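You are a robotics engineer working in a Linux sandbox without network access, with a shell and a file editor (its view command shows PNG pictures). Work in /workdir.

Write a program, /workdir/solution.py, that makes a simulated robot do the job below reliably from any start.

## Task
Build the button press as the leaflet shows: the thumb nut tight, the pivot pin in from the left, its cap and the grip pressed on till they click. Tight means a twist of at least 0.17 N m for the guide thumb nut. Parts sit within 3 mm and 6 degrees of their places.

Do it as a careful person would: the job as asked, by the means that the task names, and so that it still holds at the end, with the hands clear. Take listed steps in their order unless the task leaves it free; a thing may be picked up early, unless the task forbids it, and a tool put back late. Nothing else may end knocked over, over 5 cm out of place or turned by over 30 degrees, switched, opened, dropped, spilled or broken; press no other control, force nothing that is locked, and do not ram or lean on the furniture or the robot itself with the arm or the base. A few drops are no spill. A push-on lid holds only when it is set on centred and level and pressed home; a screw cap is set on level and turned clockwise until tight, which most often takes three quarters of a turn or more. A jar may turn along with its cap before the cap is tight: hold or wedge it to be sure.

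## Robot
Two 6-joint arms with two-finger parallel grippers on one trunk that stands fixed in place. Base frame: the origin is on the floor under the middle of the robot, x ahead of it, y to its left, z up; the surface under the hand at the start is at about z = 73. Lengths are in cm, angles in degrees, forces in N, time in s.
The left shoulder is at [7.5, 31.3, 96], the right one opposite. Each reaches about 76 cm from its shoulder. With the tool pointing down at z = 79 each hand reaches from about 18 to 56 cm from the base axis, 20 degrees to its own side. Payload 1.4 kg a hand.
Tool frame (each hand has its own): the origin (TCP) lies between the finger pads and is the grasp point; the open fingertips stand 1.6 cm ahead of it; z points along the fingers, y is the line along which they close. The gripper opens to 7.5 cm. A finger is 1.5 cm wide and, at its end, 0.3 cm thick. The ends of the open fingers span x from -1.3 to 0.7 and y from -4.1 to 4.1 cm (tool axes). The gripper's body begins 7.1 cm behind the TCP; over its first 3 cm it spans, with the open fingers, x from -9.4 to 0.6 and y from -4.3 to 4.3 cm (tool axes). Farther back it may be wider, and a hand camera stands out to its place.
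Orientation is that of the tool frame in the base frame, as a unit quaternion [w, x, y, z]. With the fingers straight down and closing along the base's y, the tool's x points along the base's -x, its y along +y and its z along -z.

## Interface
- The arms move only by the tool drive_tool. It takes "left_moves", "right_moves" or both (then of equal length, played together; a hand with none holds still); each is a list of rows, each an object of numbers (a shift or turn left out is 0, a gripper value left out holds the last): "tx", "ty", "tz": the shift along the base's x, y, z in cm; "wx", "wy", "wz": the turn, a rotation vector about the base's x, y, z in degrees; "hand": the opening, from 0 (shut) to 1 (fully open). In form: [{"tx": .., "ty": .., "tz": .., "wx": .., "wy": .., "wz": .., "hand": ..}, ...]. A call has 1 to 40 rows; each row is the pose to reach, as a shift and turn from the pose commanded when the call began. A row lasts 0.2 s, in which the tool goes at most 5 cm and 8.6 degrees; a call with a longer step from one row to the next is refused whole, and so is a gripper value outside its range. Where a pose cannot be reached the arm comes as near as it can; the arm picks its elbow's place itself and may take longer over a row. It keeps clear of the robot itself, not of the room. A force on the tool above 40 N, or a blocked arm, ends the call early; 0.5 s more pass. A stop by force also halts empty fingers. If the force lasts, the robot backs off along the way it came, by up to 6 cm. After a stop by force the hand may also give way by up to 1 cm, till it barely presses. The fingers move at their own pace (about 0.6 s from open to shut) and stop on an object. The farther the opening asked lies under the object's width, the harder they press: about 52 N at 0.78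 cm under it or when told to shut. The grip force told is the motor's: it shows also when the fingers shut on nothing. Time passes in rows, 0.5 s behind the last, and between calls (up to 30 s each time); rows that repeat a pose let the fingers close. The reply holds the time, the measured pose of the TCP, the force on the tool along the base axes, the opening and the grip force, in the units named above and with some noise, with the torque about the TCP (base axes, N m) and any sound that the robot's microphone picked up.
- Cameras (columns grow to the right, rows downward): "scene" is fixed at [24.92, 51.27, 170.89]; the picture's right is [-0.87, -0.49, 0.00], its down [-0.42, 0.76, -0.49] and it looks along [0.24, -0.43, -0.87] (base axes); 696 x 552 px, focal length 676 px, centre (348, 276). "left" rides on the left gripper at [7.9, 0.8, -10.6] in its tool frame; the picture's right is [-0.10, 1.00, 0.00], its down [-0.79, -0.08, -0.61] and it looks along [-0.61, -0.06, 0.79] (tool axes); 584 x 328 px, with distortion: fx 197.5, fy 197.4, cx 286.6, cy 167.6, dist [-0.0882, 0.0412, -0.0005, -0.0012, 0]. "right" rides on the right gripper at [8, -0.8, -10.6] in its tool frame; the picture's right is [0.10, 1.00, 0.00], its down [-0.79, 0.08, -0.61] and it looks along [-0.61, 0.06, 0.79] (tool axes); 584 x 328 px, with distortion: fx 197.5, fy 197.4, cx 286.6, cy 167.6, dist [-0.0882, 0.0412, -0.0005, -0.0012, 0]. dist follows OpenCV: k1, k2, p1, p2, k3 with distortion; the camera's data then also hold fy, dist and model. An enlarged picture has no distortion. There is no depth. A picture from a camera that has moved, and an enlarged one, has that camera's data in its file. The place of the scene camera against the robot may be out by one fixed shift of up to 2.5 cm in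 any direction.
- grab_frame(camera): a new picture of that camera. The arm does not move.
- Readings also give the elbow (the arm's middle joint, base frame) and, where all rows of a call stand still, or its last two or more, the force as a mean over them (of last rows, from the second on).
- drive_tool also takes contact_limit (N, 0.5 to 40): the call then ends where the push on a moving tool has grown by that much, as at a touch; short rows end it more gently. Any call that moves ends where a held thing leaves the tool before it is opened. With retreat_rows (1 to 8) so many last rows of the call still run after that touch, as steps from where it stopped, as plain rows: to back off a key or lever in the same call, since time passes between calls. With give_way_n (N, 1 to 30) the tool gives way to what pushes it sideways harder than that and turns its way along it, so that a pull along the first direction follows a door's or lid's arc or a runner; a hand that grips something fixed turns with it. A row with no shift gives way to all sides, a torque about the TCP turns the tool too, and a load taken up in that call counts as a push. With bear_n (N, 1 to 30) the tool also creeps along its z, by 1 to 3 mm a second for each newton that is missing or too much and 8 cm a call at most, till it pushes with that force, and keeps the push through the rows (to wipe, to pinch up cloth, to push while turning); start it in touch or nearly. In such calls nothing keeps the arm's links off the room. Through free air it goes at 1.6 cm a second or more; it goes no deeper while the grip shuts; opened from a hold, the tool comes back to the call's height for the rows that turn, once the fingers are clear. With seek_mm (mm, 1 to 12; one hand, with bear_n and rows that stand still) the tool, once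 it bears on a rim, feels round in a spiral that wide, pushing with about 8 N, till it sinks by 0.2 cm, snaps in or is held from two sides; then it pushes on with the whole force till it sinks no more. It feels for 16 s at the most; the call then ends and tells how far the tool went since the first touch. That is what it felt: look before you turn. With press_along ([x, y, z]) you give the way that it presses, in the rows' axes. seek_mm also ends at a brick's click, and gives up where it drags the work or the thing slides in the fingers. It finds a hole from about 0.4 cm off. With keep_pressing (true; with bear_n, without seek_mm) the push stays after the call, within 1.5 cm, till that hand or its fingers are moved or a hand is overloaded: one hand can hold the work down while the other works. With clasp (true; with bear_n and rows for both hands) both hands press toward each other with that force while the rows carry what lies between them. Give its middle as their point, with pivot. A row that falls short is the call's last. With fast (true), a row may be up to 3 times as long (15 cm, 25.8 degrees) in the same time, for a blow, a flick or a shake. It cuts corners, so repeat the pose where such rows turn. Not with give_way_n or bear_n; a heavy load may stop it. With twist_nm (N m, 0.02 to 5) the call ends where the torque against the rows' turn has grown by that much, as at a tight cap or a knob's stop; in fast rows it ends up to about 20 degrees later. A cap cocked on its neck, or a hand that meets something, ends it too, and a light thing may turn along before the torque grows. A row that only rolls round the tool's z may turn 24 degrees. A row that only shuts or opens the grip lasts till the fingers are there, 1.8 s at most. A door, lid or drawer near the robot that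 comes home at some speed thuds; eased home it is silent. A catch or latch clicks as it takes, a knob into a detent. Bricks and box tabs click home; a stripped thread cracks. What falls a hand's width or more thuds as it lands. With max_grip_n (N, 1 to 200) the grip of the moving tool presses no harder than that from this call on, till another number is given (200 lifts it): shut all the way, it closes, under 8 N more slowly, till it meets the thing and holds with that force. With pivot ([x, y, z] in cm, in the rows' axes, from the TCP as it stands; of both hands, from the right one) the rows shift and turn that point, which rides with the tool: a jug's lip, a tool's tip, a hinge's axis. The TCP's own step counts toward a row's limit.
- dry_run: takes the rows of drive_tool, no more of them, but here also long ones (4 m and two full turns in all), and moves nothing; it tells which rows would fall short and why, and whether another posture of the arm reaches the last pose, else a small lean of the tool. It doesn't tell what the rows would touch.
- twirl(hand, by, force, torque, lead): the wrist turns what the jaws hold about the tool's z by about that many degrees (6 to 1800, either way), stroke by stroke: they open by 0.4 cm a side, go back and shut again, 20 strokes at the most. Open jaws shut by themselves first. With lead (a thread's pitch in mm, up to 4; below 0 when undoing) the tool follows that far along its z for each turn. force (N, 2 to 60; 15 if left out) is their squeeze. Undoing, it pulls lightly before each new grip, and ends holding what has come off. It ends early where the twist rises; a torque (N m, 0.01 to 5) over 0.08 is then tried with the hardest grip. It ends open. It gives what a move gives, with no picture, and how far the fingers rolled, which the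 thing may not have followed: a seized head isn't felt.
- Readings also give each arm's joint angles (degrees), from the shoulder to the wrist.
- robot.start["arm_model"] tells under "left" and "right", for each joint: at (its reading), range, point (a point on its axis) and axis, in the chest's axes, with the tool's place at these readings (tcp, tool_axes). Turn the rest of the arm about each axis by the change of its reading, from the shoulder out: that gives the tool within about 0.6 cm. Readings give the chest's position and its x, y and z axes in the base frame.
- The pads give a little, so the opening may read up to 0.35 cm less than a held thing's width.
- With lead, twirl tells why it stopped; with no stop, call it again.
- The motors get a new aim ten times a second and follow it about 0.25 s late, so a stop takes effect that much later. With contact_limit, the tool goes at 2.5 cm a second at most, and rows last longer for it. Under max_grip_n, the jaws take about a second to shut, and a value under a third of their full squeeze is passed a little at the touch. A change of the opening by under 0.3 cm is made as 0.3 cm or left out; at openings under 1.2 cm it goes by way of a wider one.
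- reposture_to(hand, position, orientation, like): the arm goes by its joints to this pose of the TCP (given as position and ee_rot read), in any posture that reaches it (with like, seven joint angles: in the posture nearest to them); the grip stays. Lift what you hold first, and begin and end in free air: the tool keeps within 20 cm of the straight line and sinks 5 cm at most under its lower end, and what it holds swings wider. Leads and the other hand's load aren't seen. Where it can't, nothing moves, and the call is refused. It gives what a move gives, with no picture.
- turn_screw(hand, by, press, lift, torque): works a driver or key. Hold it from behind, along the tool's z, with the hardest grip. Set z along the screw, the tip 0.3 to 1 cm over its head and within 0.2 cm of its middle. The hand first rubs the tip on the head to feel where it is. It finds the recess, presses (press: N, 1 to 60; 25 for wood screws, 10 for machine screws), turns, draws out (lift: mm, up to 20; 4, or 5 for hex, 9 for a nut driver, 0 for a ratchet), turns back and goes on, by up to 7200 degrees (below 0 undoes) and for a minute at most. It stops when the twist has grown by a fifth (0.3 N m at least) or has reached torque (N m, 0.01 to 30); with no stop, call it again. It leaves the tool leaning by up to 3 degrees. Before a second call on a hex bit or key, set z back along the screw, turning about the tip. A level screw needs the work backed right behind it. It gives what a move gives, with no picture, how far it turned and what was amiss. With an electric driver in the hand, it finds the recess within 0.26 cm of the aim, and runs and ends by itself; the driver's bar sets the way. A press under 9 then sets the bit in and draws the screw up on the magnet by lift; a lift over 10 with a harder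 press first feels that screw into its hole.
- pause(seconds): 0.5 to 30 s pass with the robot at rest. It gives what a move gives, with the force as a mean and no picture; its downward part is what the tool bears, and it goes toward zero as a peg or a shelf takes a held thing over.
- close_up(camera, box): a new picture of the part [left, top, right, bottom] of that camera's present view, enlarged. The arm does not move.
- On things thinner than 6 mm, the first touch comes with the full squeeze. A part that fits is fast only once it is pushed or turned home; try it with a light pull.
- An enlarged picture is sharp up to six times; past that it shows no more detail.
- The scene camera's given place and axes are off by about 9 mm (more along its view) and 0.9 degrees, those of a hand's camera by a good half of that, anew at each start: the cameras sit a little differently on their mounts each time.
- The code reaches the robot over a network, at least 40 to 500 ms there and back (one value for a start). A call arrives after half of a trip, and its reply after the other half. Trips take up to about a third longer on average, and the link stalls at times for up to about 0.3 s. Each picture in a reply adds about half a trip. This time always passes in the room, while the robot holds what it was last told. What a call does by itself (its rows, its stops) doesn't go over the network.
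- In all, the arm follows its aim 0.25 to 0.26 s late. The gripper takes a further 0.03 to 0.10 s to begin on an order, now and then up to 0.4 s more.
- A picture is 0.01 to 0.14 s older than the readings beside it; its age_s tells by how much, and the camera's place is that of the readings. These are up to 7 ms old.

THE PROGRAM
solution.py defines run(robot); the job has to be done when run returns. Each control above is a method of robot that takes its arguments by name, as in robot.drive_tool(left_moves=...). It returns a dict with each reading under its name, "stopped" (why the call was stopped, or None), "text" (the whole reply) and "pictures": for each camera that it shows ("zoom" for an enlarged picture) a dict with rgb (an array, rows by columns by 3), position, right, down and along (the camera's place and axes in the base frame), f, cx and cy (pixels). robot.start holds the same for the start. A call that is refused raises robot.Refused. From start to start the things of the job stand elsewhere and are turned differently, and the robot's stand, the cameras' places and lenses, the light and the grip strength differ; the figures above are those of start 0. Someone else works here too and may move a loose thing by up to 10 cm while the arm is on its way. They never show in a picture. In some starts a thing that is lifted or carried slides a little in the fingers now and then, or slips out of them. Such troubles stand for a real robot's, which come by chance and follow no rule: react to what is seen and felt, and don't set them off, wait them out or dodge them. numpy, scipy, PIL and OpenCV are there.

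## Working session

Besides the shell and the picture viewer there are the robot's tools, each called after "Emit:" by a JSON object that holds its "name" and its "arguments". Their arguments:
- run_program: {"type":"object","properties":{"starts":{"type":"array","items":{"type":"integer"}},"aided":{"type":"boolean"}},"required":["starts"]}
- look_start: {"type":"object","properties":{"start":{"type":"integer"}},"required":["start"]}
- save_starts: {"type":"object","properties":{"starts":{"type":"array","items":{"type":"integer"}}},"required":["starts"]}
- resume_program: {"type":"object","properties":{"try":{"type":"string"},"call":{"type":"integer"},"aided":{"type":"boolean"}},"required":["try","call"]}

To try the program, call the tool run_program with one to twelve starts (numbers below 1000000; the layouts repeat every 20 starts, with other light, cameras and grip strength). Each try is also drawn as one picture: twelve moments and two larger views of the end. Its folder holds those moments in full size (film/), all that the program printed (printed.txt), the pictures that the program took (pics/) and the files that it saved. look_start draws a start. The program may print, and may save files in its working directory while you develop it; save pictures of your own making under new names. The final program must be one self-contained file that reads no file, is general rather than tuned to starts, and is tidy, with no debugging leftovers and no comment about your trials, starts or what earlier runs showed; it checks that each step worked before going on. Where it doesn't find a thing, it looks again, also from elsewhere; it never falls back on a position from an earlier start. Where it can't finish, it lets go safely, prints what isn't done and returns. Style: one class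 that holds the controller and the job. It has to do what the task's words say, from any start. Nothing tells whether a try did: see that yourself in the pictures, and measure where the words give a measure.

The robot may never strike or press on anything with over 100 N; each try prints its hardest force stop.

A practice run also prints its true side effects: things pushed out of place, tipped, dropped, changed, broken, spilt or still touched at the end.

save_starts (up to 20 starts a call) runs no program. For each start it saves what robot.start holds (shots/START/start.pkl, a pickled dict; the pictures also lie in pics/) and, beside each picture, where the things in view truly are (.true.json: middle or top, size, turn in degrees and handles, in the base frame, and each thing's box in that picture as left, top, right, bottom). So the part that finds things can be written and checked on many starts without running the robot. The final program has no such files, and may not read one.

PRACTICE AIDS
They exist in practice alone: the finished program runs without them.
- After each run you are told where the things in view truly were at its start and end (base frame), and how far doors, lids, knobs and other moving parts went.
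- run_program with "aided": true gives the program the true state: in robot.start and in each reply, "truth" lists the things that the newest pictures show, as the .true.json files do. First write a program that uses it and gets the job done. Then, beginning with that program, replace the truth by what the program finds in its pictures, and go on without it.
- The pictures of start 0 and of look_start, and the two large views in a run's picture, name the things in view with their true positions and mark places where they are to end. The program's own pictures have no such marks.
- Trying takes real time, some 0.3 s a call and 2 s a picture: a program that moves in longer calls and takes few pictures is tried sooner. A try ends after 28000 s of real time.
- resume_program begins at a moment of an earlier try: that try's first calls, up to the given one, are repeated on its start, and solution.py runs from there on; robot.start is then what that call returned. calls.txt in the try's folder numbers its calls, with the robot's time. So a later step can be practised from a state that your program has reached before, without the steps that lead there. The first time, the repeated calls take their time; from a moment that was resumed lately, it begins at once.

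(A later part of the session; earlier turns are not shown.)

View /tmp/a.png

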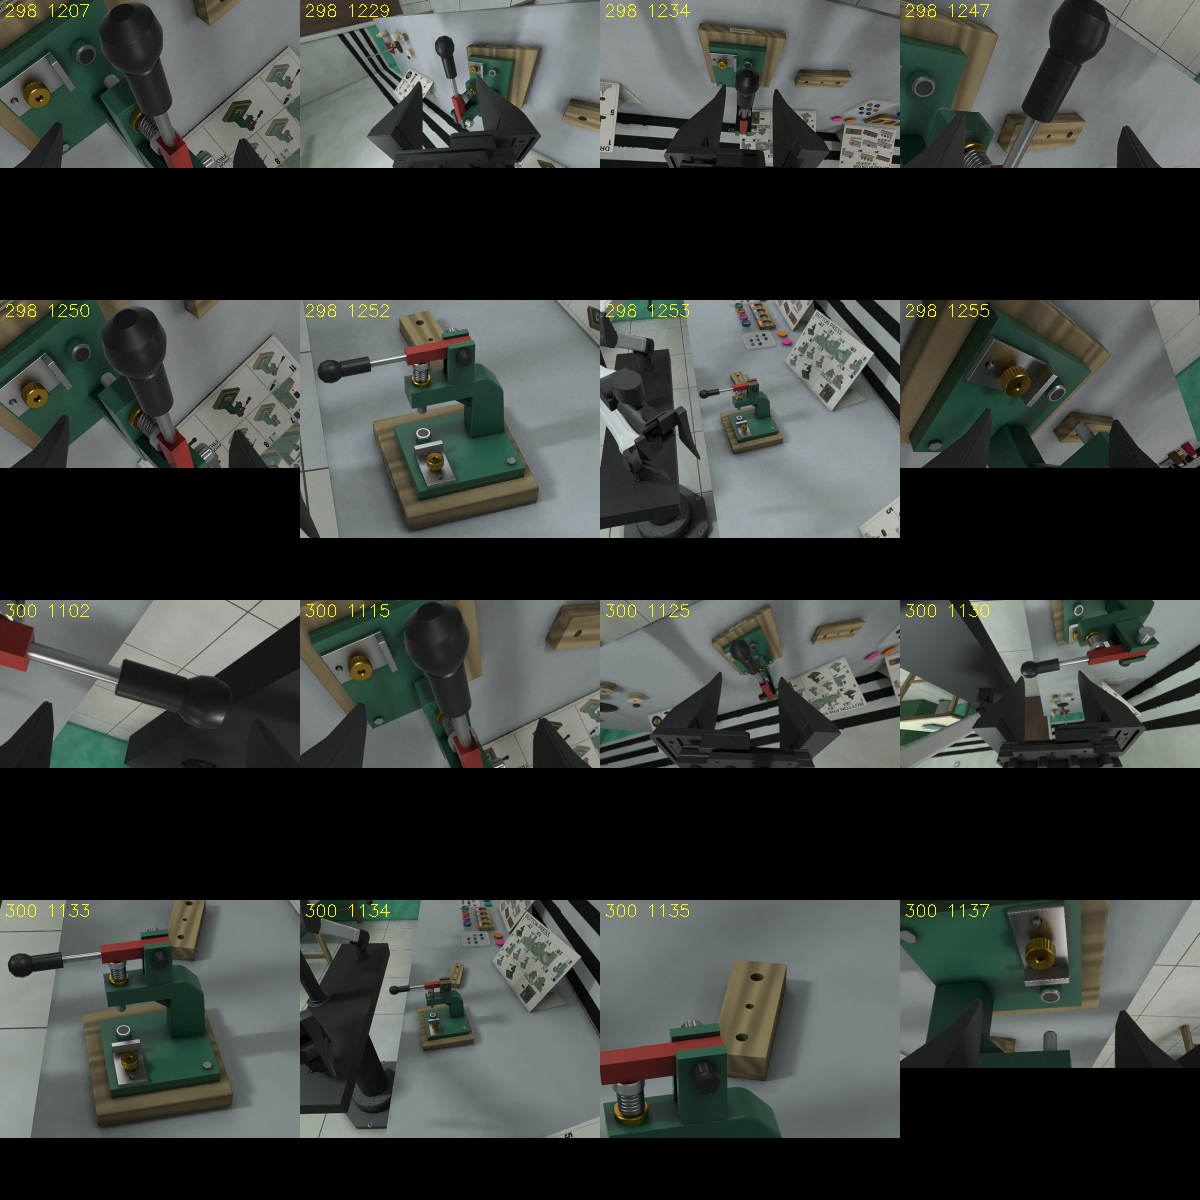

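Emit:
{"name": "run_program", "arguments": {"starts": [301,302,303,304,305,306,307,308], "aided": false}}

```text
start 301: the program ran to its end; ended at 1097 s after 326 calls; force stops 0; side effects: none; picture: runs/075_start301/film.png
truly, at the start (base frame, cm): press frame middle [51.7, -5.7, 85.1], turned -13.0 degrees; lower die middle [53.2, 13.9, 76.4], turned -87.0 degrees; guide bush middle [45.1, 13.9, 74.8], turned -98.0 degrees; press ram middle [41.1, 29.5, 78.0], turned -163.0 degrees; press lever middle [35.7, -30.1, 74.0], turned 11.0 degrees; pivot pin middle [53.0, 19.4, 77.0], turned -87.0 degrees; edge guide middle [73.7, -26.5, 74.1], turned -77.0 degrees; pivot cap middle [52.7, -29.3, 73.8], turned 89.0 degrees; lever grip middle [46.2, -32.4, 74.4], turned 27.0 degrees; guide thumb nut middle [61.5, -23.9, 73.9], turned -149.0 degrees; pink coat button middle [61.2, 53.2, 74.2], turned 146.0 degrees; blue coat button middle [61.3, 57.5, 74.2], turned -82.0 degrees
truly, at the end (base frame, cm): press frame middle [51.7, -5.7, 85.1], turned -13.0 degrees; lower die middle [53.2, 13.9, 76.4], turned -87.0 degrees; guide bush middle [45.1, 13.9, 74.8], turned -98.0 degrees; return spring middle [61.7, 10.2, 74.2], turned 133.0 degrees; press ram middle [41.1, 29.5, 78.0], turned -163.0 degrees; press lever middle [35.7, -30.1, 74.0], turned 11.0 degrees; pivot pin middle [53.0, 19.4, 77.0], turned -87.0 degrees; edge guide middle [73.7, -26.5, 74.1], turned -77.0 degrees; pivot cap middle [52.7, -29.3, 73.8], turned 89.0 degrees; lever grip middle [46.2, -32.4, 74.4], turned 27.0 degrees; guide thumb nut middle [61.5, -23.9, 73.9], turned -149.0 degrees
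Trying again, as the frame is nowhere to be seen
Trying again, as the frame has been moved
Trying again, as the frame has been moved
Trying again, as the frame is nowhere to be seen
Trying again, as the frame is nowhere to be seen
Stopped, as the frame is nowhere to be seen
Not done: die, guide, nut, bush, spring, ram, lever, pin, cap, grip

start 302: the program ran to its end; ended at 1809 s after 1012 calls; force stops 0; side effects: none; picture: runs/075_start302/film.png
truly, at the start (base frame, cm): press frame middle [55.3, -4.8, 85.1], turned -90.0 degrees; lower die middle [60.2, 15.4, 76.4], turned -63.0 degrees; guide bush middle [36.0, 6.5, 74.8], turned -124.0 degrees; return spring middle [46.9, 12.0, 74.2], turned -127.0 degrees; press ram middle [37.9, 29.9, 78.0], turned -144.0 degrees; press lever middle [43.3, -29.5, 74.0], turned 17.0 degrees; pivot pin middle [57.7, 20.2, 77.0], turned -63.0 degrees; edge guide middle [33.1, -31.0, 74.1], turned 118.0 degrees; lever grip middle [56.0, -34.9, 74.4], turned 178.0 degrees; guide thumb nut middle [50.7, -23.4, 73.9], turned -113.0 degrees; die block middle [57.7, 20.2, 74.6], turned -63.0 degrees; torn waist middle [39.0, -76.0, 74.7], turned -90.0 degrees; new waist middle [50.0, -76.0, 74.7], turned -90.0 degrees
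truly, at the end (base frame, cm): press frame middle [47.2, -6.7, 85.1], turned -80.0 degrees; lower die middle [42.7, -5.7, 78.9], turned 77.0 degrees; guide bush middle [42.7, -5.7, 89.5], turned -165.0 degrees; return spring middle [42.7, -5.7, 92.5], turned -122.0 degrees; press ram middle [42.7, -5.7, 89.7], turned 171.0 degrees; press lever middle [40.8, -6.0, 95.7], turned -80.0 degrees; pivot pin middle [48.2, -4.7, 95.7], turned 10.0 degrees; edge guide middle [43.8, -11.9, 79.8], turned -80.0 degrees; pivot cap middle [48.7, -7.6, 95.7], turned -170.0 degrees; lever grip middle [31.9, -7.6, 95.6], turned -81.0 degrees; guide thumb nut middle [43.9, -12.2, 80.2], turned -92.0 degrees
The press is built.

start 303: the program ran to its end; ended at 1724 s after 935 calls; force stops 0; side effects: none; picture: runs/075_start303/film.png
truly, at the start (base frame, cm): press frame middle [49.3, -12.7, 85.1], turned -87.0 degrees; lower die middle [45.3, 7.1, 76.4], turned -87.0 degrees; guide bush middle [34.0, 21.4, 74.8], turned -100.0 degrees; return spring middle [29.9, -4.2, 74.2], turned 41.0 degrees; press ram middle [52.9, 21.7, 78.0], turned 144.0 degrees; press lever middle [34.8, -25.6, 74.0], turned -2.0 degrees; pivot pin middle [45.1, 12.6, 77.0], turned -87.0 degrees; edge guide middle [39.9, -54.3, 74.1], turned -12.0 degrees; pivot cap middle [49.3, -30.1, 73.8], turned 38.0 degrees; lever grip middle [56.9, -38.7, 74.4], turned 19.0 degrees; guide thumb nut middle [32.7, -42.9, 73.9], turned -13.0 degrees; die block middle [45.1, 12.6, 74.6], turned -87.0 degrees
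truly, at the end (base frame, cm): press frame middle [49.5, -12.5, 85.1], turned -89.0 degrees; lower die middle [45.2, -10.9, 78.9], turned 24.0 degrees; guide bush middle [45.1, -10.9, 89.5], turned -146.0 degrees; return spring middle [45.1, -10.8, 92.5], turned -11.0 degrees; press ram middle [45.1, -10.8, 89.7], turned 106.0 degrees; press lever middle [43.2, -10.9, 95.7], turned -89.0 degrees; pivot pin middle [50.7, -10.7, 95.7], turned 1.0 degrees; edge guide middle [45.3, -17.2, 79.8], turned -89.0 degrees; pivot cap middle [50.8, -13.6, 95.7], turned 1.0 degrees; lever grip middle [34.2, -11.1, 95.6], turned -95.0 degrees; guide thumb nut middle [45.3, -17.5, 80.2], turned 34.0 degrees
Trying again, as the pin slipped out of the left hand
The press is built.

start 304: the program ran to its end; ended at 2069 s after 1267 calls; force stops 0; side effects: none; picture: runs/075_start304/film.png
truly, at the start (base frame, cm): press frame middle [52.7, -7.7, 85.1], turned 168.0 degrees; lower die middle [55.6, 12.5, 76.4], turned -73.0 degrees; guide bush middle [37.9, 23.2, 74.8], turned -123.0 degrees; return spring middle [35.0, 4.1, 74.2], turned -68.0 degrees; press ram middle [67.5, 24.3, 78.0], turned -103.0 degrees; press lever middle [36.9, -27.3, 74.0], turned 2.0 degrees; pivot pin middle [53.9, 17.8, 77.0], turned -73.0 degrees; edge guide middle [72.0, -46.7, 74.1], turned 36.0 degrees; pivot cap middle [54.9, -26.8, 73.8], turned 25.0 degrees; lever grip middle [58.3, -35.4, 74.4], turned -27.0 degrees; guide thumb nut middle [45.7, -26.8, 73.9], turned -115.0 degrees; die block middle [53.9, 17.8, 74.6], turned -73.0 degrees
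truly, at the end (base frame, cm): press frame middle [45.6, -8.6, 85.1], turned -89.0 degrees; lower die middle [41.3, -6.9, 78.9], turned 112.0 degrees; guide bush middle [41.3, -6.9, 89.5], turned -128.0 degrees; return spring middle [41.3, -6.8, 92.5], turned 91.0 degrees; press ram middle [41.3, -6.9, 89.7], turned -138.0 degrees; press lever middle [39.4, -6.9, 95.7], turned -90.0 degrees; pivot pin middle [46.9, -6.7, 95.7], turned 1.0 degrees; edge guide middle [41.4, -13.2, 79.8], turned -89.0 degrees; pivot cap middle [46.9, -9.7, 95.7], turned 1.0 degrees; lever grip middle [30.4, -6.9, 95.6], turned -90.0 degrees; guide thumb nut middle [41.4, -13.5, 80.2], turned -94.0 degrees
Trying again, as the spring slipped out of the left hand
Trying again, as the die slipped out of the left hand
Trying again, as the die slipped out of the left hand
Trying again, as the guide slipped out of the right hand
The press is built.

start 305: the program ran to its end; ended at 1641 s after 886 calls; force stops 0; side effects: none; picture: runs/075_start305/film.png
truly, at the start (base frame, cm): press frame middle [63.6, -10.0, 85.1], turned -15.0 degrees; lower die middle [61.2, 9.7, 76.4], turned -84.0 degrees; guide bush middle [33.8, 4.1, 74.8], turned -1.0 degrees; return spring middle [36.3, 32.0, 74.2], turned 33.0 degrees; press ram middle [46.9, 33.1, 78.0], turned -10.0 degrees; press lever middle [42.7, -19.4, 74.0], turned -5.0 degrees; pivot pin middle [60.6, 15.1, 77.0], turned -84.0 degrees; edge guide middle [52.9, -29.7, 74.1], turned -59.0 degrees; pivot cap middle [35.1, -29.2, 73.8], turned 150.0 degrees; lever grip middle [38.6, -41.7, 74.4], turned -132.0 degrees; guide thumb nut middle [43.2, -34.5, 73.9], turned -172.0 degrees; pink coat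 button middle [61.2, 58.2, 74.2], turned 146.0 degrees
truly, at the end (base frame, cm): press frame middle [46.7, -9.7, 85.1], turned -81.0 degrees; lower die middle [42.2, -8.7, 78.9], turned -150.0 degrees; guide bush middle [42.2, -8.7, 89.5], turned -37.0 degrees; return spring middle [42.1, -8.6, 92.5], turned -7.0 degrees; press ram middle [42.2, -8.6, 89.7], turned -65.0 degrees; press lever middle [40.3, -8.9, 95.7], turned -81.0 degrees; pivot pin middle [47.7, -7.7, 95.7], turned 9.0 degrees; edge guide middle [43.2, -14.8, 79.8], turned -81.0 degrees; pivot cap middle [48.2, -10.6, 95.7], turned 9.0 degrees; lever grip middle [31.4, -10.4, 95.6], turned 100.0 degrees; guide thumb nut middle [43.3, -15.2, 80.2], turned -143.0 degrees
The press is built.

start 306: the program ran to its end; ended at 1939 s after 1093 calls; force stops 0; side effects: none; picture: runs/075_start306/film.png
truly, at the start (base frame, cm): press frame middle [59.2, -26.2, 85.1], turned -12.0 degrees; lower die middle [55.7, 4.3, 76.4], turned -79.0 degrees; guide bush middle [41.4, 5.5, 74.8], turned 66.0 degrees; return spring middle [28.6, -5.5, 74.2], turned 37.0 degrees; press ram middle [46.2, 13.4, 78.0], turned 60.0 degrees; press lever middle [35.6, -31.1, 74.0], turned 3.0 degrees; pivot pin middle [54.7, 9.7, 77.0], turned -79.0 degrees; edge guide middle [66.3, -48.2, 74.1], turned -58.0 degrees; pivot cap middle [41.0, -17.9, 73.8], turned -30.0 degrees; lever grip middle [37.1, -48.1, 74.4], turned -71.0 degrees; guide thumb nut middle [52.3, -43.8, 73.9], turned 140.0 degrees; pink coat button middle [56.2, 43.2, 74.2], turned 146.0 degrees; blue coat button middle [56.3, 47.5, 74.2], turned -82.0 degrees; black coat button middle [60.5, 43.1, 74.2],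 turned 12.0 degrees; teal coat button middle [60.3, 47.4, 74.2], turned -28.0 degrees; shallow button tray middle [60.5, 47.5, 73.8], turned -90.0 degrees
truly, at the end (base frame, cm): press frame middle [46.7, -13.5, 85.1], turned -90.0 degrees; lower die middle [42.5, -11.7, 78.9], turned -138.0 degrees; guide bush middle [42.4, -11.7, 89.5], turned 21.0 degrees; return spring middle [42.5, -11.8, 92.5], turned -9.0 degrees; press ram middle [42.4, -11.7, 89.7], turned 35.0 degrees; press lever middle [40.5, -11.7, 95.7], turned -91.0 degrees; pivot pin middle [48.0, -11.6, 95.7], turned 0.0 degrees; edge guide middle [42.4, -18.0, 79.8], turned -91.0 degrees; pivot cap middle [48.0, -14.6, 95.7], turned 0.0 degrees; lever grip middle [31.5, -11.5, 95.6], turned -92.0 degrees; guide thumb nut middle [42.4, -18.3, 80.2], turned 172.0 degrees
The press is built.

start 307: the program ran to its end; ended at 1988 s after 1155 calls; force stops 0; side effects: none; picture: runs/075_start307/film.png
truly, at the start (base frame, cm): press frame middle [62.1, -14.6, 85.1], turned -94.0 degrees; lower die middle [44.4, 2.3, 76.4], turned -109.0 degrees; guide bush middle [41.7, 24.5, 74.8], turned 120.0 degrees; return spring middle [43.9, -10.9, 74.2], turned -163.0 degrees; press ram middle [55.9, 24.8, 78.0], turned 96.0 degrees; press lever middle [43.7, -34.9, 74.0], turned 4.0 degrees; pivot pin middle [46.3, 7.5, 77.0], turned -109.0 degrees; edge guide middle [67.7, -38.6, 74.1], turned -23.0 degrees; pivot cap middle [45.4, -21.1, 73.8], turned 81.0 degrees; lever grip middle [55.1, -44.2, 74.4], turned 36.0 degrees; guide thumb nut middle [54.9, -32.3, 73.9], turned -132.0 degrees; torn waist middle [44.0, -81.0, 74.7], turned -90.0 degrees
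truly, at the end (base frame, cm): press frame middle [46.5, -14.1, 85.1], turned -87.0 degrees; lower die middle [42.2, -12.6, 78.9], turned 14.0 degrees; guide bush middle [42.2, -12.6, 89.5], turned 109.0 degrees; return spring middle [42.1, -12.6, 92.5], turned -159.0 degrees; press ram middle [42.2, -12.6, 89.7], turned 59.0 degrees; press lever middle [40.2, -12.6, 95.7], turned -87.0 degrees; pivot pin middle [47.7, -12.2, 95.7], turned 3.0 degrees; edge guide middle [42.4, -18.8, 79.8], turned -87.0 degrees; pivot cap middle [47.9, -15.2, 95.7], turned 3.0 degrees; lever grip middle [31.2, -13.0, 95.6], turned 98.0 degrees; guide thumb nut middle [42.5, -19.2, 80.2], turned 54.0 degrees
Trying again, as the guide slipped out of the right hand
The press is built.

start 308: the program ran to its end; ended at 1873 s after 1027 calls; force stops 0; side effects: none; picture: runs/075_start308/film.png
truly, at the start (base frame, cm): press frame middle [53.9, 0.5, 85.1], turned -90.0 degrees; lower die middle [53.8, 25.8, 76.4], turned -57.0 degrees; guide bush middle [68.0, 18.2, 74.8], turned 65.0 degrees; return spring middle [33.0, 36.1, 74.2], turned -37.0 degrees; press ram middle [43.0, 35.0, 78.0], turned 120.0 degrees; press lever middle [34.7, -15.4, 74.0], turned 28.0 degrees; pivot pin middle [50.9, 30.4, 77.0], turned -57.0 degrees; edge guide middle [55.4, -22.5, 74.1], turned -77.0 degrees; lever grip middle [42.0, -30.2, 74.4], turned 123.0 degrees; guide thumb nut middle [45.2, -18.1, 73.9], turned -73.0 degrees; die block middle [50.9, 30.4, 74.6], turned -57.0 degrees; torn waist middle [39.0, -71.0, 74.7], turned -90.0 degrees; new waist middle [50.0, -71.0, 74.7], turned -90.0 degrees
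truly, at the end (base frame, cm): press frame middle [45.7, -8.0, 85.1], turned -88.0 degrees; lower die middle [41.4, -6.4, 78.9], turned -100.0 degrees; guide bush middle [41.3, -6.3, 89.5], turned 33.0 degrees; return spring middle [41.3, -6.3, 92.5], turned -93.0 degrees; press ram middle [41.3, -6.4, 89.7], turned 67.0 degrees; press lever middle [39.4, -6.4, 95.7], turned -88.0 degrees; pivot pin middle [46.9, -6.0, 95.7], turned 2.0 degrees; edge guide middle [41.5, -12.7, 79.8], turned -88.0 degrees; lever grip middle [30.4, -6.7, 95.6], turned -89.0 degrees; guide thumb nut middle [41.6, -13.0, 80.2], turned -123.0 degrees
The press is built.
```

View /workdir/runs/075_start301/film.png

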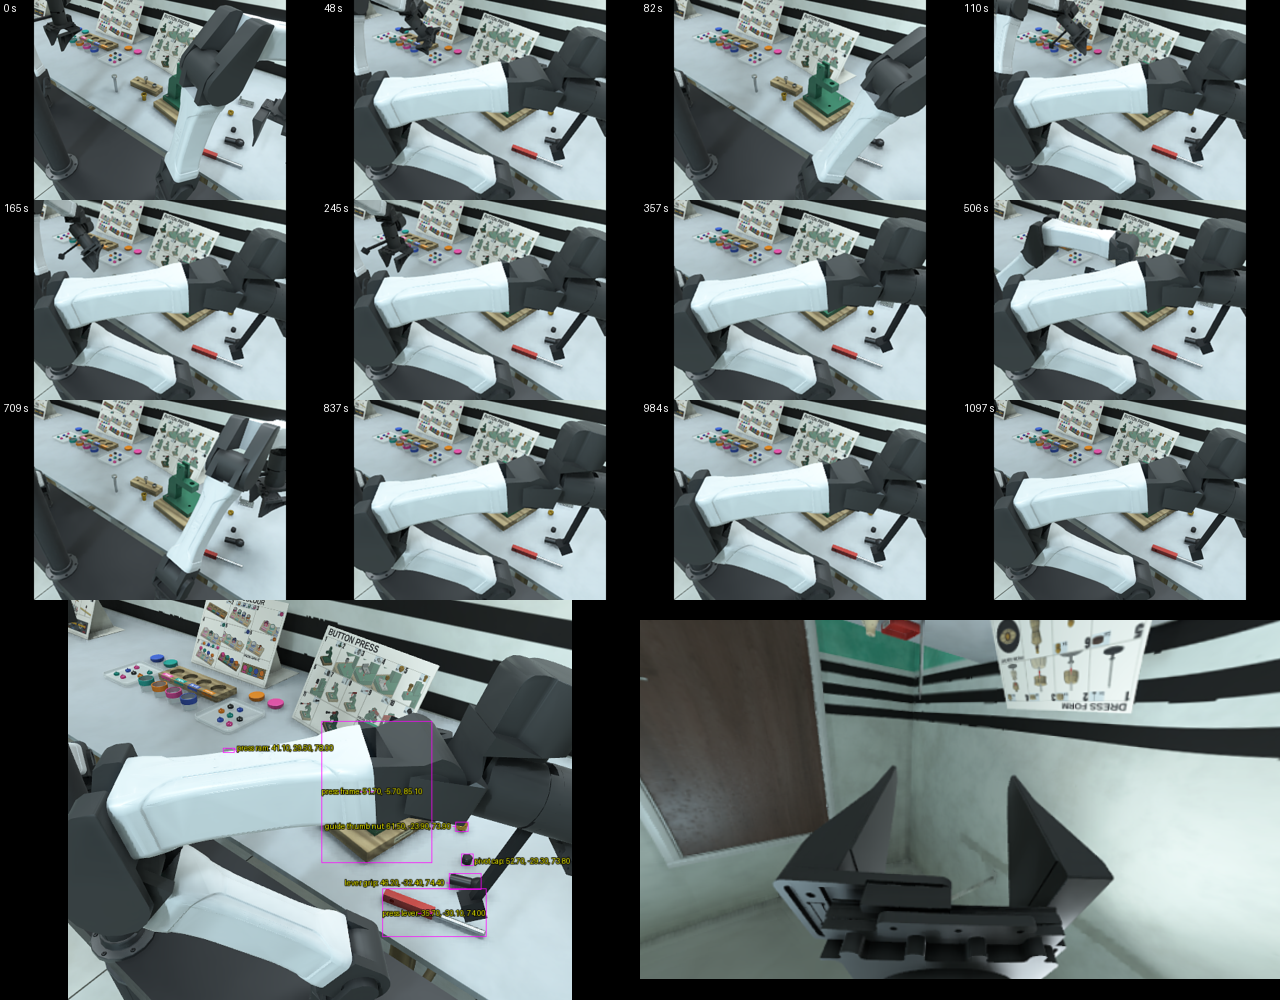

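```bash
cd /workdir; ls runs/075_start301/pics | grep png | sort -n | tr '\n' ' ' | cut -c1-1500; echo; sed -n 1,135p src/e_find.py
```

```text
000_left.png 000_right.png 000_scene.png 004_zoom.png 005_zoom.png 008_zoom.png 010_zoom.png 011_zoom.png 016_zoom.png 017_zoom.png 018_zoom.png 023_zoom.png 025_zoom.png 027_zoom.png 031_zoom.png 032_zoom.png 037_zoom.png 038_zoom.png 040_zoom.png 044_zoom.png 045_zoom.png 047_zoom.png 051_zoom.png 055_zoom.png 058_zoom.png 059_zoom.png 060_zoom.png 063_zoom.png 064_zoom.png 066_zoom.png 070_zoom.png 071_zoom.png 072_zoom.png 076_zoom.png 077_zoom.png 079_zoom.png 083_zoom.png 084_zoom.png 086_zoom.png 090_zoom.png 091_zoom.png 092_zoom.png 096_zoom.png 097_zoom.png 100_zoom.png 101_zoom.png 103_zoom.png 104_zoom.png 107_zoom.png 109_zoom.png 111_zoom.png 113_zoom.png 117_zoom.png 118_zoom.png 120_zoom.png 123_zoom.png 125_zoom.png 127_zoom.png 129_zoom.png 130_zoom.png 131_zoom.png 133_zoom.png 135_zoom.png 136_zoom.png 140_zoom.png 141_zoom.png 143_zoom.png 144_zoom.png 147_zoom.png 148_zoom.png 149_zoom.png 153_zoom.png 154_zoom.png 155_zoom.png 158_zoom.png 159_zoom.png 163_zoom.png 164_zoom.png 165_zoom.png 167_zoom.png 168_zoom.png 171_zoom.png 172_zoom.png 174_zoom.png 175_zoom.png 177_zoom.png 180_zoom.png 182_zoom.png 185_zoom.png 188_zoom.png 189_zoom.png 192_zoom.png 194_zoom.png 196_zoom.png 198_zoom.png 200_zoom.png 201_zoom.png 202_zoom.png 205_zoom.png 206_zoom.png 207_zoom.png 210_zoom.png 211_zoom.png 213_zoom.png 214_zoom.png 216_zoom.png 219_zoom.png 220_zoom.png 222_zoom.png 223_zoom.png 226_zoom.png 227_zoom.png 229_zoom.png 230_zoom.png 232_zoom.png 233


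    # ------------------------------------------------------------ finding things

    def overviews(self, near=None):
        """Whole views of the table: the scene camera's first, then the hands' of what has been seen the least."""
        area = WORK_AREA + Z
        unseen = np.ones(len(area)) if near is None else np.exp(-nearest(area, near) / 12)
        view = self.look('scene')
        for _ in range(8):
            yield view
            solids = self.cover(view['name'], [*self.loose, *([] if view['name'] == 'scene' else ['arms'])])['solids']
            unseen = unseen * np.where(self.open_to(view, area, solids), .03, 1)
            solids, choices = self.cover('scene', [*self.loose, *self.seated, 'arms'])['solids'], []
            for point in self.random.choice(area, 14, p=unseen / unseen.sum()):
                hand = 'left' if point[1] > self.random.normal() * 12 else 'right'
                for q in self.viewpoints(hand, point, (28, 42), 300, ['arm'])[:6]:
                    guess = dict(self.lens_of(hand), camera=forward(hand, q) @ self.mount(hand))
                    choices.append((unseen @ self.open_to(guess, area, solids), hand, q))
            if choices:
                _, hand, q = max(choices, key=lambda choice: choice[0])
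                self.clear_of(hand, q)
                self.travel(hand, q, FULL_GAP)
                view = self.look(hand)

    def lens_of(self, name):
        lens = self.lens[name]
        return dict(name=name, f=lens['f'], centre=np.array([lens['cx'], lens['cy']]), size=np.array(lens['rgb'].shape[1::-1]))

    @staticmethod
    def open_to(view, points, solids):
        """Which points a view shows well."""
        eye = view['camera'][:3, 3]
        good = in_view(view, points, 25) & (np.linalg.norm(points - eye, axis=1) < view['f'] / 4.2)
        if view['name'] in SIDE:
            good &= project(view, points)[:, 1] < .62 * view['size'][1]
        good[good] = ~hidden(points[good], eye, solids, 1.5)
        return good

    def patches(self, view, tint, height):
        """The middles of the largest patches of a tint that a view shows, taken to be that high over the table."""
        mask = cv2.morphologyEx(np.uint8(tints(view['rgb'], view['white'])[tint]), cv2.MORPH_OPEN, np.ones((5, 5)))
        _, _, stats, middles = cv2.connectedComponentsWithStats(mask)
        points = on_level(view, middles[1 + np.argsort(-stats[1:, 4])], self.level() + height)
        return points[on_table(points)]

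    def spot_frame(self, view):
        """The frame's pose as a view shows it and a closer view of it, or None. Its size there tells how far off it is."""
        view, trust = self.covered(view, 'frame', *self.seated), trust_of(3, 3, 3, .7, .7, 6)
        for centre in self.patches(view, 'green', 9)[:2]:
            centres = on_level(view, project(view, centre), centre[2] + np.array([[-6], [-3], [0], [3], [6]]))
            poses = pose(turn(2, np.arange(0, 360, 8)), centres[:, None] - 9 * Z) @ shift(-1.5, -5.5, 0)
            match = search(FRAME_SHAPE, poses.reshape(-1, 4, 4), view, 6, trust, (0, 4, 8), tries=12)
            near = self.covered(self.look(view['name'], apply(match.pose, (1, 4, 10)), 18), 'frame', *self.seated)
            ray = match.pose[:3, 3] - near['camera'][:3, 3]
            match = search(FRAME_SHAPE, shift(np.outer([0, -.02, .02], ray)) @ match.pose, near, 1, trust, (0, 4, 8), cell=3)
            shown, whole = ((edges[:, 2] > ARM[2][0]).sum() for edges in (
                outline(FRAME_SHAPE, match.pose, near), outline(FRAME_SHAPE, match.pose, dict(near, cover=NOTHING), -999)))
            if match.score > LIKELY and shown > .5 * whole:  # the base alone does not tell which way it faces
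                return match.pose, near

    def find_frame(self):
        for view in self.overviews():
            T, near = self.spot_frame(view) or (None, None)
            if T is None:
                continue
            if self.frame_anchor is None:
                self.frame_anchor = pose(turn(2, heading(T[:3, 0])), [*T[:2, 3], TABLE])
            else:
                self.unsettle_frame(2, 5, T)
            if self.see_frame(near, 2., T):
                return
        raise Trouble('the frame is nowhere to be seen')

    def fixtures_in(self, view):
        """The large things beyond the work that a view shows, such as the leaflet's stand, as tall boxes."""
        xs, ys = np.arange(58., 96), np.arange(-84., 84)
        grid = np.stack([*np.meshgrid(xs, ys), np.full((len(ys), len(xs)), self.level())], -1)
        busy = cv2.remap(clutter(view, .5 * scale_of(view)), np.float32(project(view, grid)), None, cv2.INTER_LINEAR) > BUSY
        busy &= ~hidden(grid.reshape(-1, 3), view['camera'][:3, 3], self.cover(view['name'])['solids'], 2.).reshape(busy.shape)
        busy = cv2.morphologyEx(np.uint8(busy), cv2.MORPH_CLOSE, np.ones((3, 3)))
        _, labels, stats, _ = cv2.connectedComponentsWithStats(cv2.morphologyEx(busy, cv2.MORPH_OPEN, np.ones((4, 4))))
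        strips = ((stats[:, 4] > 140)[labels] & (labels > 0)).reshape(-1, 6, len(xs)).any(1)
        fronts = grey_opening(np.where(strips.any(1), xs[strips.argmax(1)], 120), 3)
        return [box_of((x - 1, 130), (y - 1.5, y + 6.5), (TABLE, TABLE + 27)) for x, y in zip(fronts, ys[::6]) if x < 120]

    def see_surroundings(self):
        """Finds the table's front edge and the large things on it."""
        view, edge = self.covered(self.look('scene')), join(wire([(0, -60, 0), (0, 45, 0)], 1.))
        lines = [fit(edge, shift(x, 0, self.level()), view, trust_of(1, .01, .01, .01, .01, 1), (3, 2, 1)) for x in range(18, 33)]
        self.front = max([18] + [line.pose[0, 3] for line in lines if line.score > .4])
        self.fixtures = self.fixtures_in(view)

    def hints(self, view, near):
        """Points at which a view shows something small and unknown: the plainest first, or the nearest to some points."""
        view, scale = self.covered(view, *([] if near is None else ['frame'])), scale_of(view)
        busy = clutter(view, .7 * scale)
        peaks = np.argwhere((busy == cv2.dilate(busy, np.ones((int(2.5 * scale) | 1,) * 2))) & (busy > BUSY))
        points = on_level(view, peaks[:, ::-1], self.level() + 1)
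        depth = -distance(points, self.fixtures_in(view))
        rank = -busy[tuple(peaks.T)] if near is None else nearest(points, near) / 100
        order = np.argsort((depth > 0) + rank)
        sharp = np.linalg.norm(points - view['camera'][:3, 3], axis=1) < view['f'] / 3.6
        likely = on_table(points, 0 if near is None else 6) & (depth < 7) & sharp & (points[:, 0] > self.front)
        points = points[order][likely[order]]
        return points[~hidden(points, view['camera'][:3, 3], view['cover']['solids'], .5)]

    def ground(self, view, point):
        """The height of what a thing rests on where a view shows the point."""
        for x, y, (_, top) in (ARM, PLATE, WOOD):
            local = apply(inverse(self.frame()), on_level(view, project(view, point), self.level() + top + 1))
            if x[0] < local[0] < x[1] and y[0] < local[1] < y[1] and view['camera'][2, 3] > self.level() + top + 1:
                return self.level() + top
        return self.level()

    def match_at(self, name, view, point, rests):
        """The worth and the pose of the best match of a part that rests in one of these ways where a view shows the point."""
        part, middle, fits = PARTS[name], middle_of(name), []
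        for rest in rests:
            centre = on_level(view, project(view, point), apply(rest, middle)[2])
            yaws = [0] if is_round(name, rest) else np.arange(0, 180 if name == 'block' else 360, 12 - size_of(name) // 3)
            poses = shift(centre * [1, 1, 0]) @ pose(turn(2, yaws)) @ rest
            trust = level_trust(rest, 1, .01 if len(yaws) == 1 else 8)
            match = search(part.shape, poses, view, .5 * size_of(name) + 1, trust, middle, True, 3, 3 if len(yaws) == 1 else 6)
            swings = [[swung(match.pose, core_of(name).mean(0), half + a) for a in (0, -4, 4)]
                      for half in (0, 180) if len(yaws) > 1 and match.score > .3]
            matches = [match] + [search(part.shape, swing, view, 1.5, trust, middle, True) for swing in swings]
            fits += [(self.worth(name, match, view) * self.credit(name, match, view), levelled(rest, match.pose))
                     for match in matches]
        return max(fits, key=lambda found: found[0])

    def credit(self, name, match, view):
        """How far a new match is believed: less if it is much hidden, stands in a pattern or borrows the frame's edges."""
        part, T = PARTS[name], match.pose
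        if match.score < .3:
            return 0.
```

```bash
cd /workdir; cat runs/075_start301/pics/000_scene.json; echo; sed -n 622,693p src/d_core.py; grep -n "'scene'" src/*.py | cut -c1-190; grep -n "LOWEST, HIGHEST =\|^LOWEST\|^HIGHEST" src/*.py
```

```text
{"position": [-16.46, -45.44, 140.64], "right": [0.6176, -0.7865, 0.0], "down": [-0.4859, -0.3815, -0.7864], "along": [0.6185, 0.4856, -0.6178], "f": 601.7, "cx": 348.0, "cy": 276.0, "age_s": 0.104}
        return self.gap[hand] > .5 and self.grip[hand] > 5

    def out_of_sight(self, hand):
        """The folded posture in which an arm hides the least from the scene camera."""
        points, eye = np.r_[WORK_AREA[::4] + Z, WORK_AREA[::8] + 20 * Z], self.camera('scene')[:3, 3]
        choices = [np.r_[swing * SIDE[hand], FOLDED] for swing in (55, 70, 85, 100)]
        shares = [hidden(points, eye, shadow_of(self.arm_boxes(hand, q, 0))['solids'], .5).mean() for q in choices]
        return choices[np.argmin(shares + .02 * np.arange(4))]

    def park(self, hand):
        """Folds an arm away to its side, and the other one first if that is in its way."""
        other = OTHER[hand]
        blocked = self.room(hand, self.folded[hand], self.gap[hand], self.arm_boxes(other))[1] < 2 and not self.gripping(other)
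        for arm in [other] * int(blocked) + [hand]:
            if np.abs(self.joints(arm) - self.folded[arm]).max() > 8:
                self.travel(arm, self.folded[arm])

    def park_both(self):
        """Folds both arms away, as far as they get."""
        for hand in [*SIDE] * 2:
            with suppress(Trouble):
                self.park(hand)

    # ------------------------------------------------------------ viewpoints

    def viewpoints(self, hand, point, distances, count=400, without=()):
        """Postures in free air from which the hand's camera looks at a point."""
        draw = self.random.uniform
        R = tool_axes(heading(point - arm_base(hand)) + draw(-70, 70, count), draw(-5, 75, count), draw(-90, 90, count))
        eye = (pose(R) @ self.mount(hand))[:, :3]
        sight = unit(eye[..., 2] - .25 * eye[..., 1])
        q, spare = self.reach(hand, pose(R, point - sight * draw(*distances, (count, 1)) - eye[..., 3]))
        q = q[spare > 5]
        return q[self.room(hand, q, self.gap[hand], self.obstacles(hand, without) + self.unknown(), True)[1] > 3]

    def calibrate(self, hand, count=5):
        """Learns an arm's errors from views of its fingers and of the frame."""
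        centre = apply(self.frame(), (0, 4, 13))
        choices = self.viewpoints(hand, centre, (23, 32), 900)
        choices = choices[forward(hand, choices)[:, 2, 3] > TABLE + 19]
        taken, good, mounted = [], 0, False
        while good < count:
            if len(taken) > good + 3 or not len(choices):
                raise Trouble(f'the {hand} camera does not see the frame')
            near = np.abs(choices - self.joints(hand)).max(1)
            novel = np.min([np.linalg.norm((choices - q) * [2, 1, 1, 1, 1.3, .8], axis=1) for q in taken], 0) if taken else 0
            taken.append(choices[np.argmax(novel - .5 * near)])
            self.travel(hand, taken[-1], 5.)
            mounted = mounted or self.see_fingers(hand)
            good += self.see_frame(self.look(hand, centre, 13), 5. if good < 2 else 0.)

    def watch(self, hand, goal, point, marks, anew):
        """Puts the free hand where its camera sees a point and some marks near it across this hand's line of sight.

        It keeps clear of this arm, also when that has gone on to the goal posture."""
        helper, arm = OTHER[hand], self.arm_boxes(hand) + self.arm_boxes(hand, goal)
        solids, line = self.cover(helper, [self.held[hand][0], self.focus])['solids'], point - self.camera(hand)[:3, 3]
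        last = point - self.camera(helper)[:3, 3]

        def worth(q):
            eye = (forward(helper, q) @ self.mount(helper))[:3, 3]
            seen = 1 - hidden(marks, eye, solids).mean() - .5 * (anew and angle(point - eye, last) < 25)
            return 3 * seen + np.sin(np.radians(angle(point - eye, line))) - np.linalg.norm(point - eye) / 30

        here = apply(inverse(self.camera(helper)), point)
        if (np.abs(here[:2] / here[2] + [0, .3]).max() < .4 and here[2] > 0 and worth(self.joints(helper)) > 2.9
                and self.room(helper, self.joints(helper), self.gap[helper], arm)[1] > 3):
            return
        choices = self.viewpoints(helper, point, (16, 27), 700)
        choices = choices[self.room(helper, choices, self.gap[helper], arm, True)[1] > 3.5][:60]
        for q in sorted(choices, key=lambda q: np.abs(q - self.joints(helper)).max() / 300 - worth(q))[:1]:
            self.travel(helper, q, 6.)
src/d_core.py:7:    + ['scene', 'frame', 'focus'])}
src/d_core.py:92:        if name == 'scene':
src/d_core.py:626:        points, eye = np.r_[WORK_AREA[::4] + Z, WORK_AREA[::8] + 20 * Z], self.camera('scene')[:3, 3]
src/e_find.py:8:        view = self.look('scene')
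src/e_find.py:11:            solids = self.cover(view['name'], [*self.loose, *([] if view['name'] == 'scene' else ['arms'])])['solids']
src/e_find.py:13:            solids, choices = self.cover('scene', [*self.loose, *self.seated, 'arms'])['solids'], []
src/e_find.py:88:        view, edge = self.covered(self.look('scene')), join(wire([(0, -60, 0), (0, 45, 0)], 1.))
src/e_find.py:243:        if not self.see_frame(self.look('scene', apply(self.frame(), (1, 4, 10)), 18), 2.):
src/e_find.py:250:        self.glance(self.look('scene'))
src/e_find.py:260:                if view['name'] == 'scene' and not any_way and set(self.missing()) & set(ALIKE):
src/e_find.py:274:        solids, choices = self.cover('scene', [*without, 'arms'])['solids'], []
src/h_job.py:340:        self.see_frame(self.look('scene', apply(self.frame(), (1, 4, 10)), 20), 6.)
src/h_job.py:342:        before = inverse(self.camera('scene')) @ self.frame()
src/h_job.py:347:        if np.linalg.norm(between(self.camera('scene') @ before, self.frame())[[0, 1, 5]] * STANCE_CM) > 1.5:
src/a_space.py:108:LOWEST = np.array([-147., -87, 3, -87, -87, -117])
src/a_space.py:109:HIGHEST = np.array([147., 117, 174, 87, 87, 117])
```

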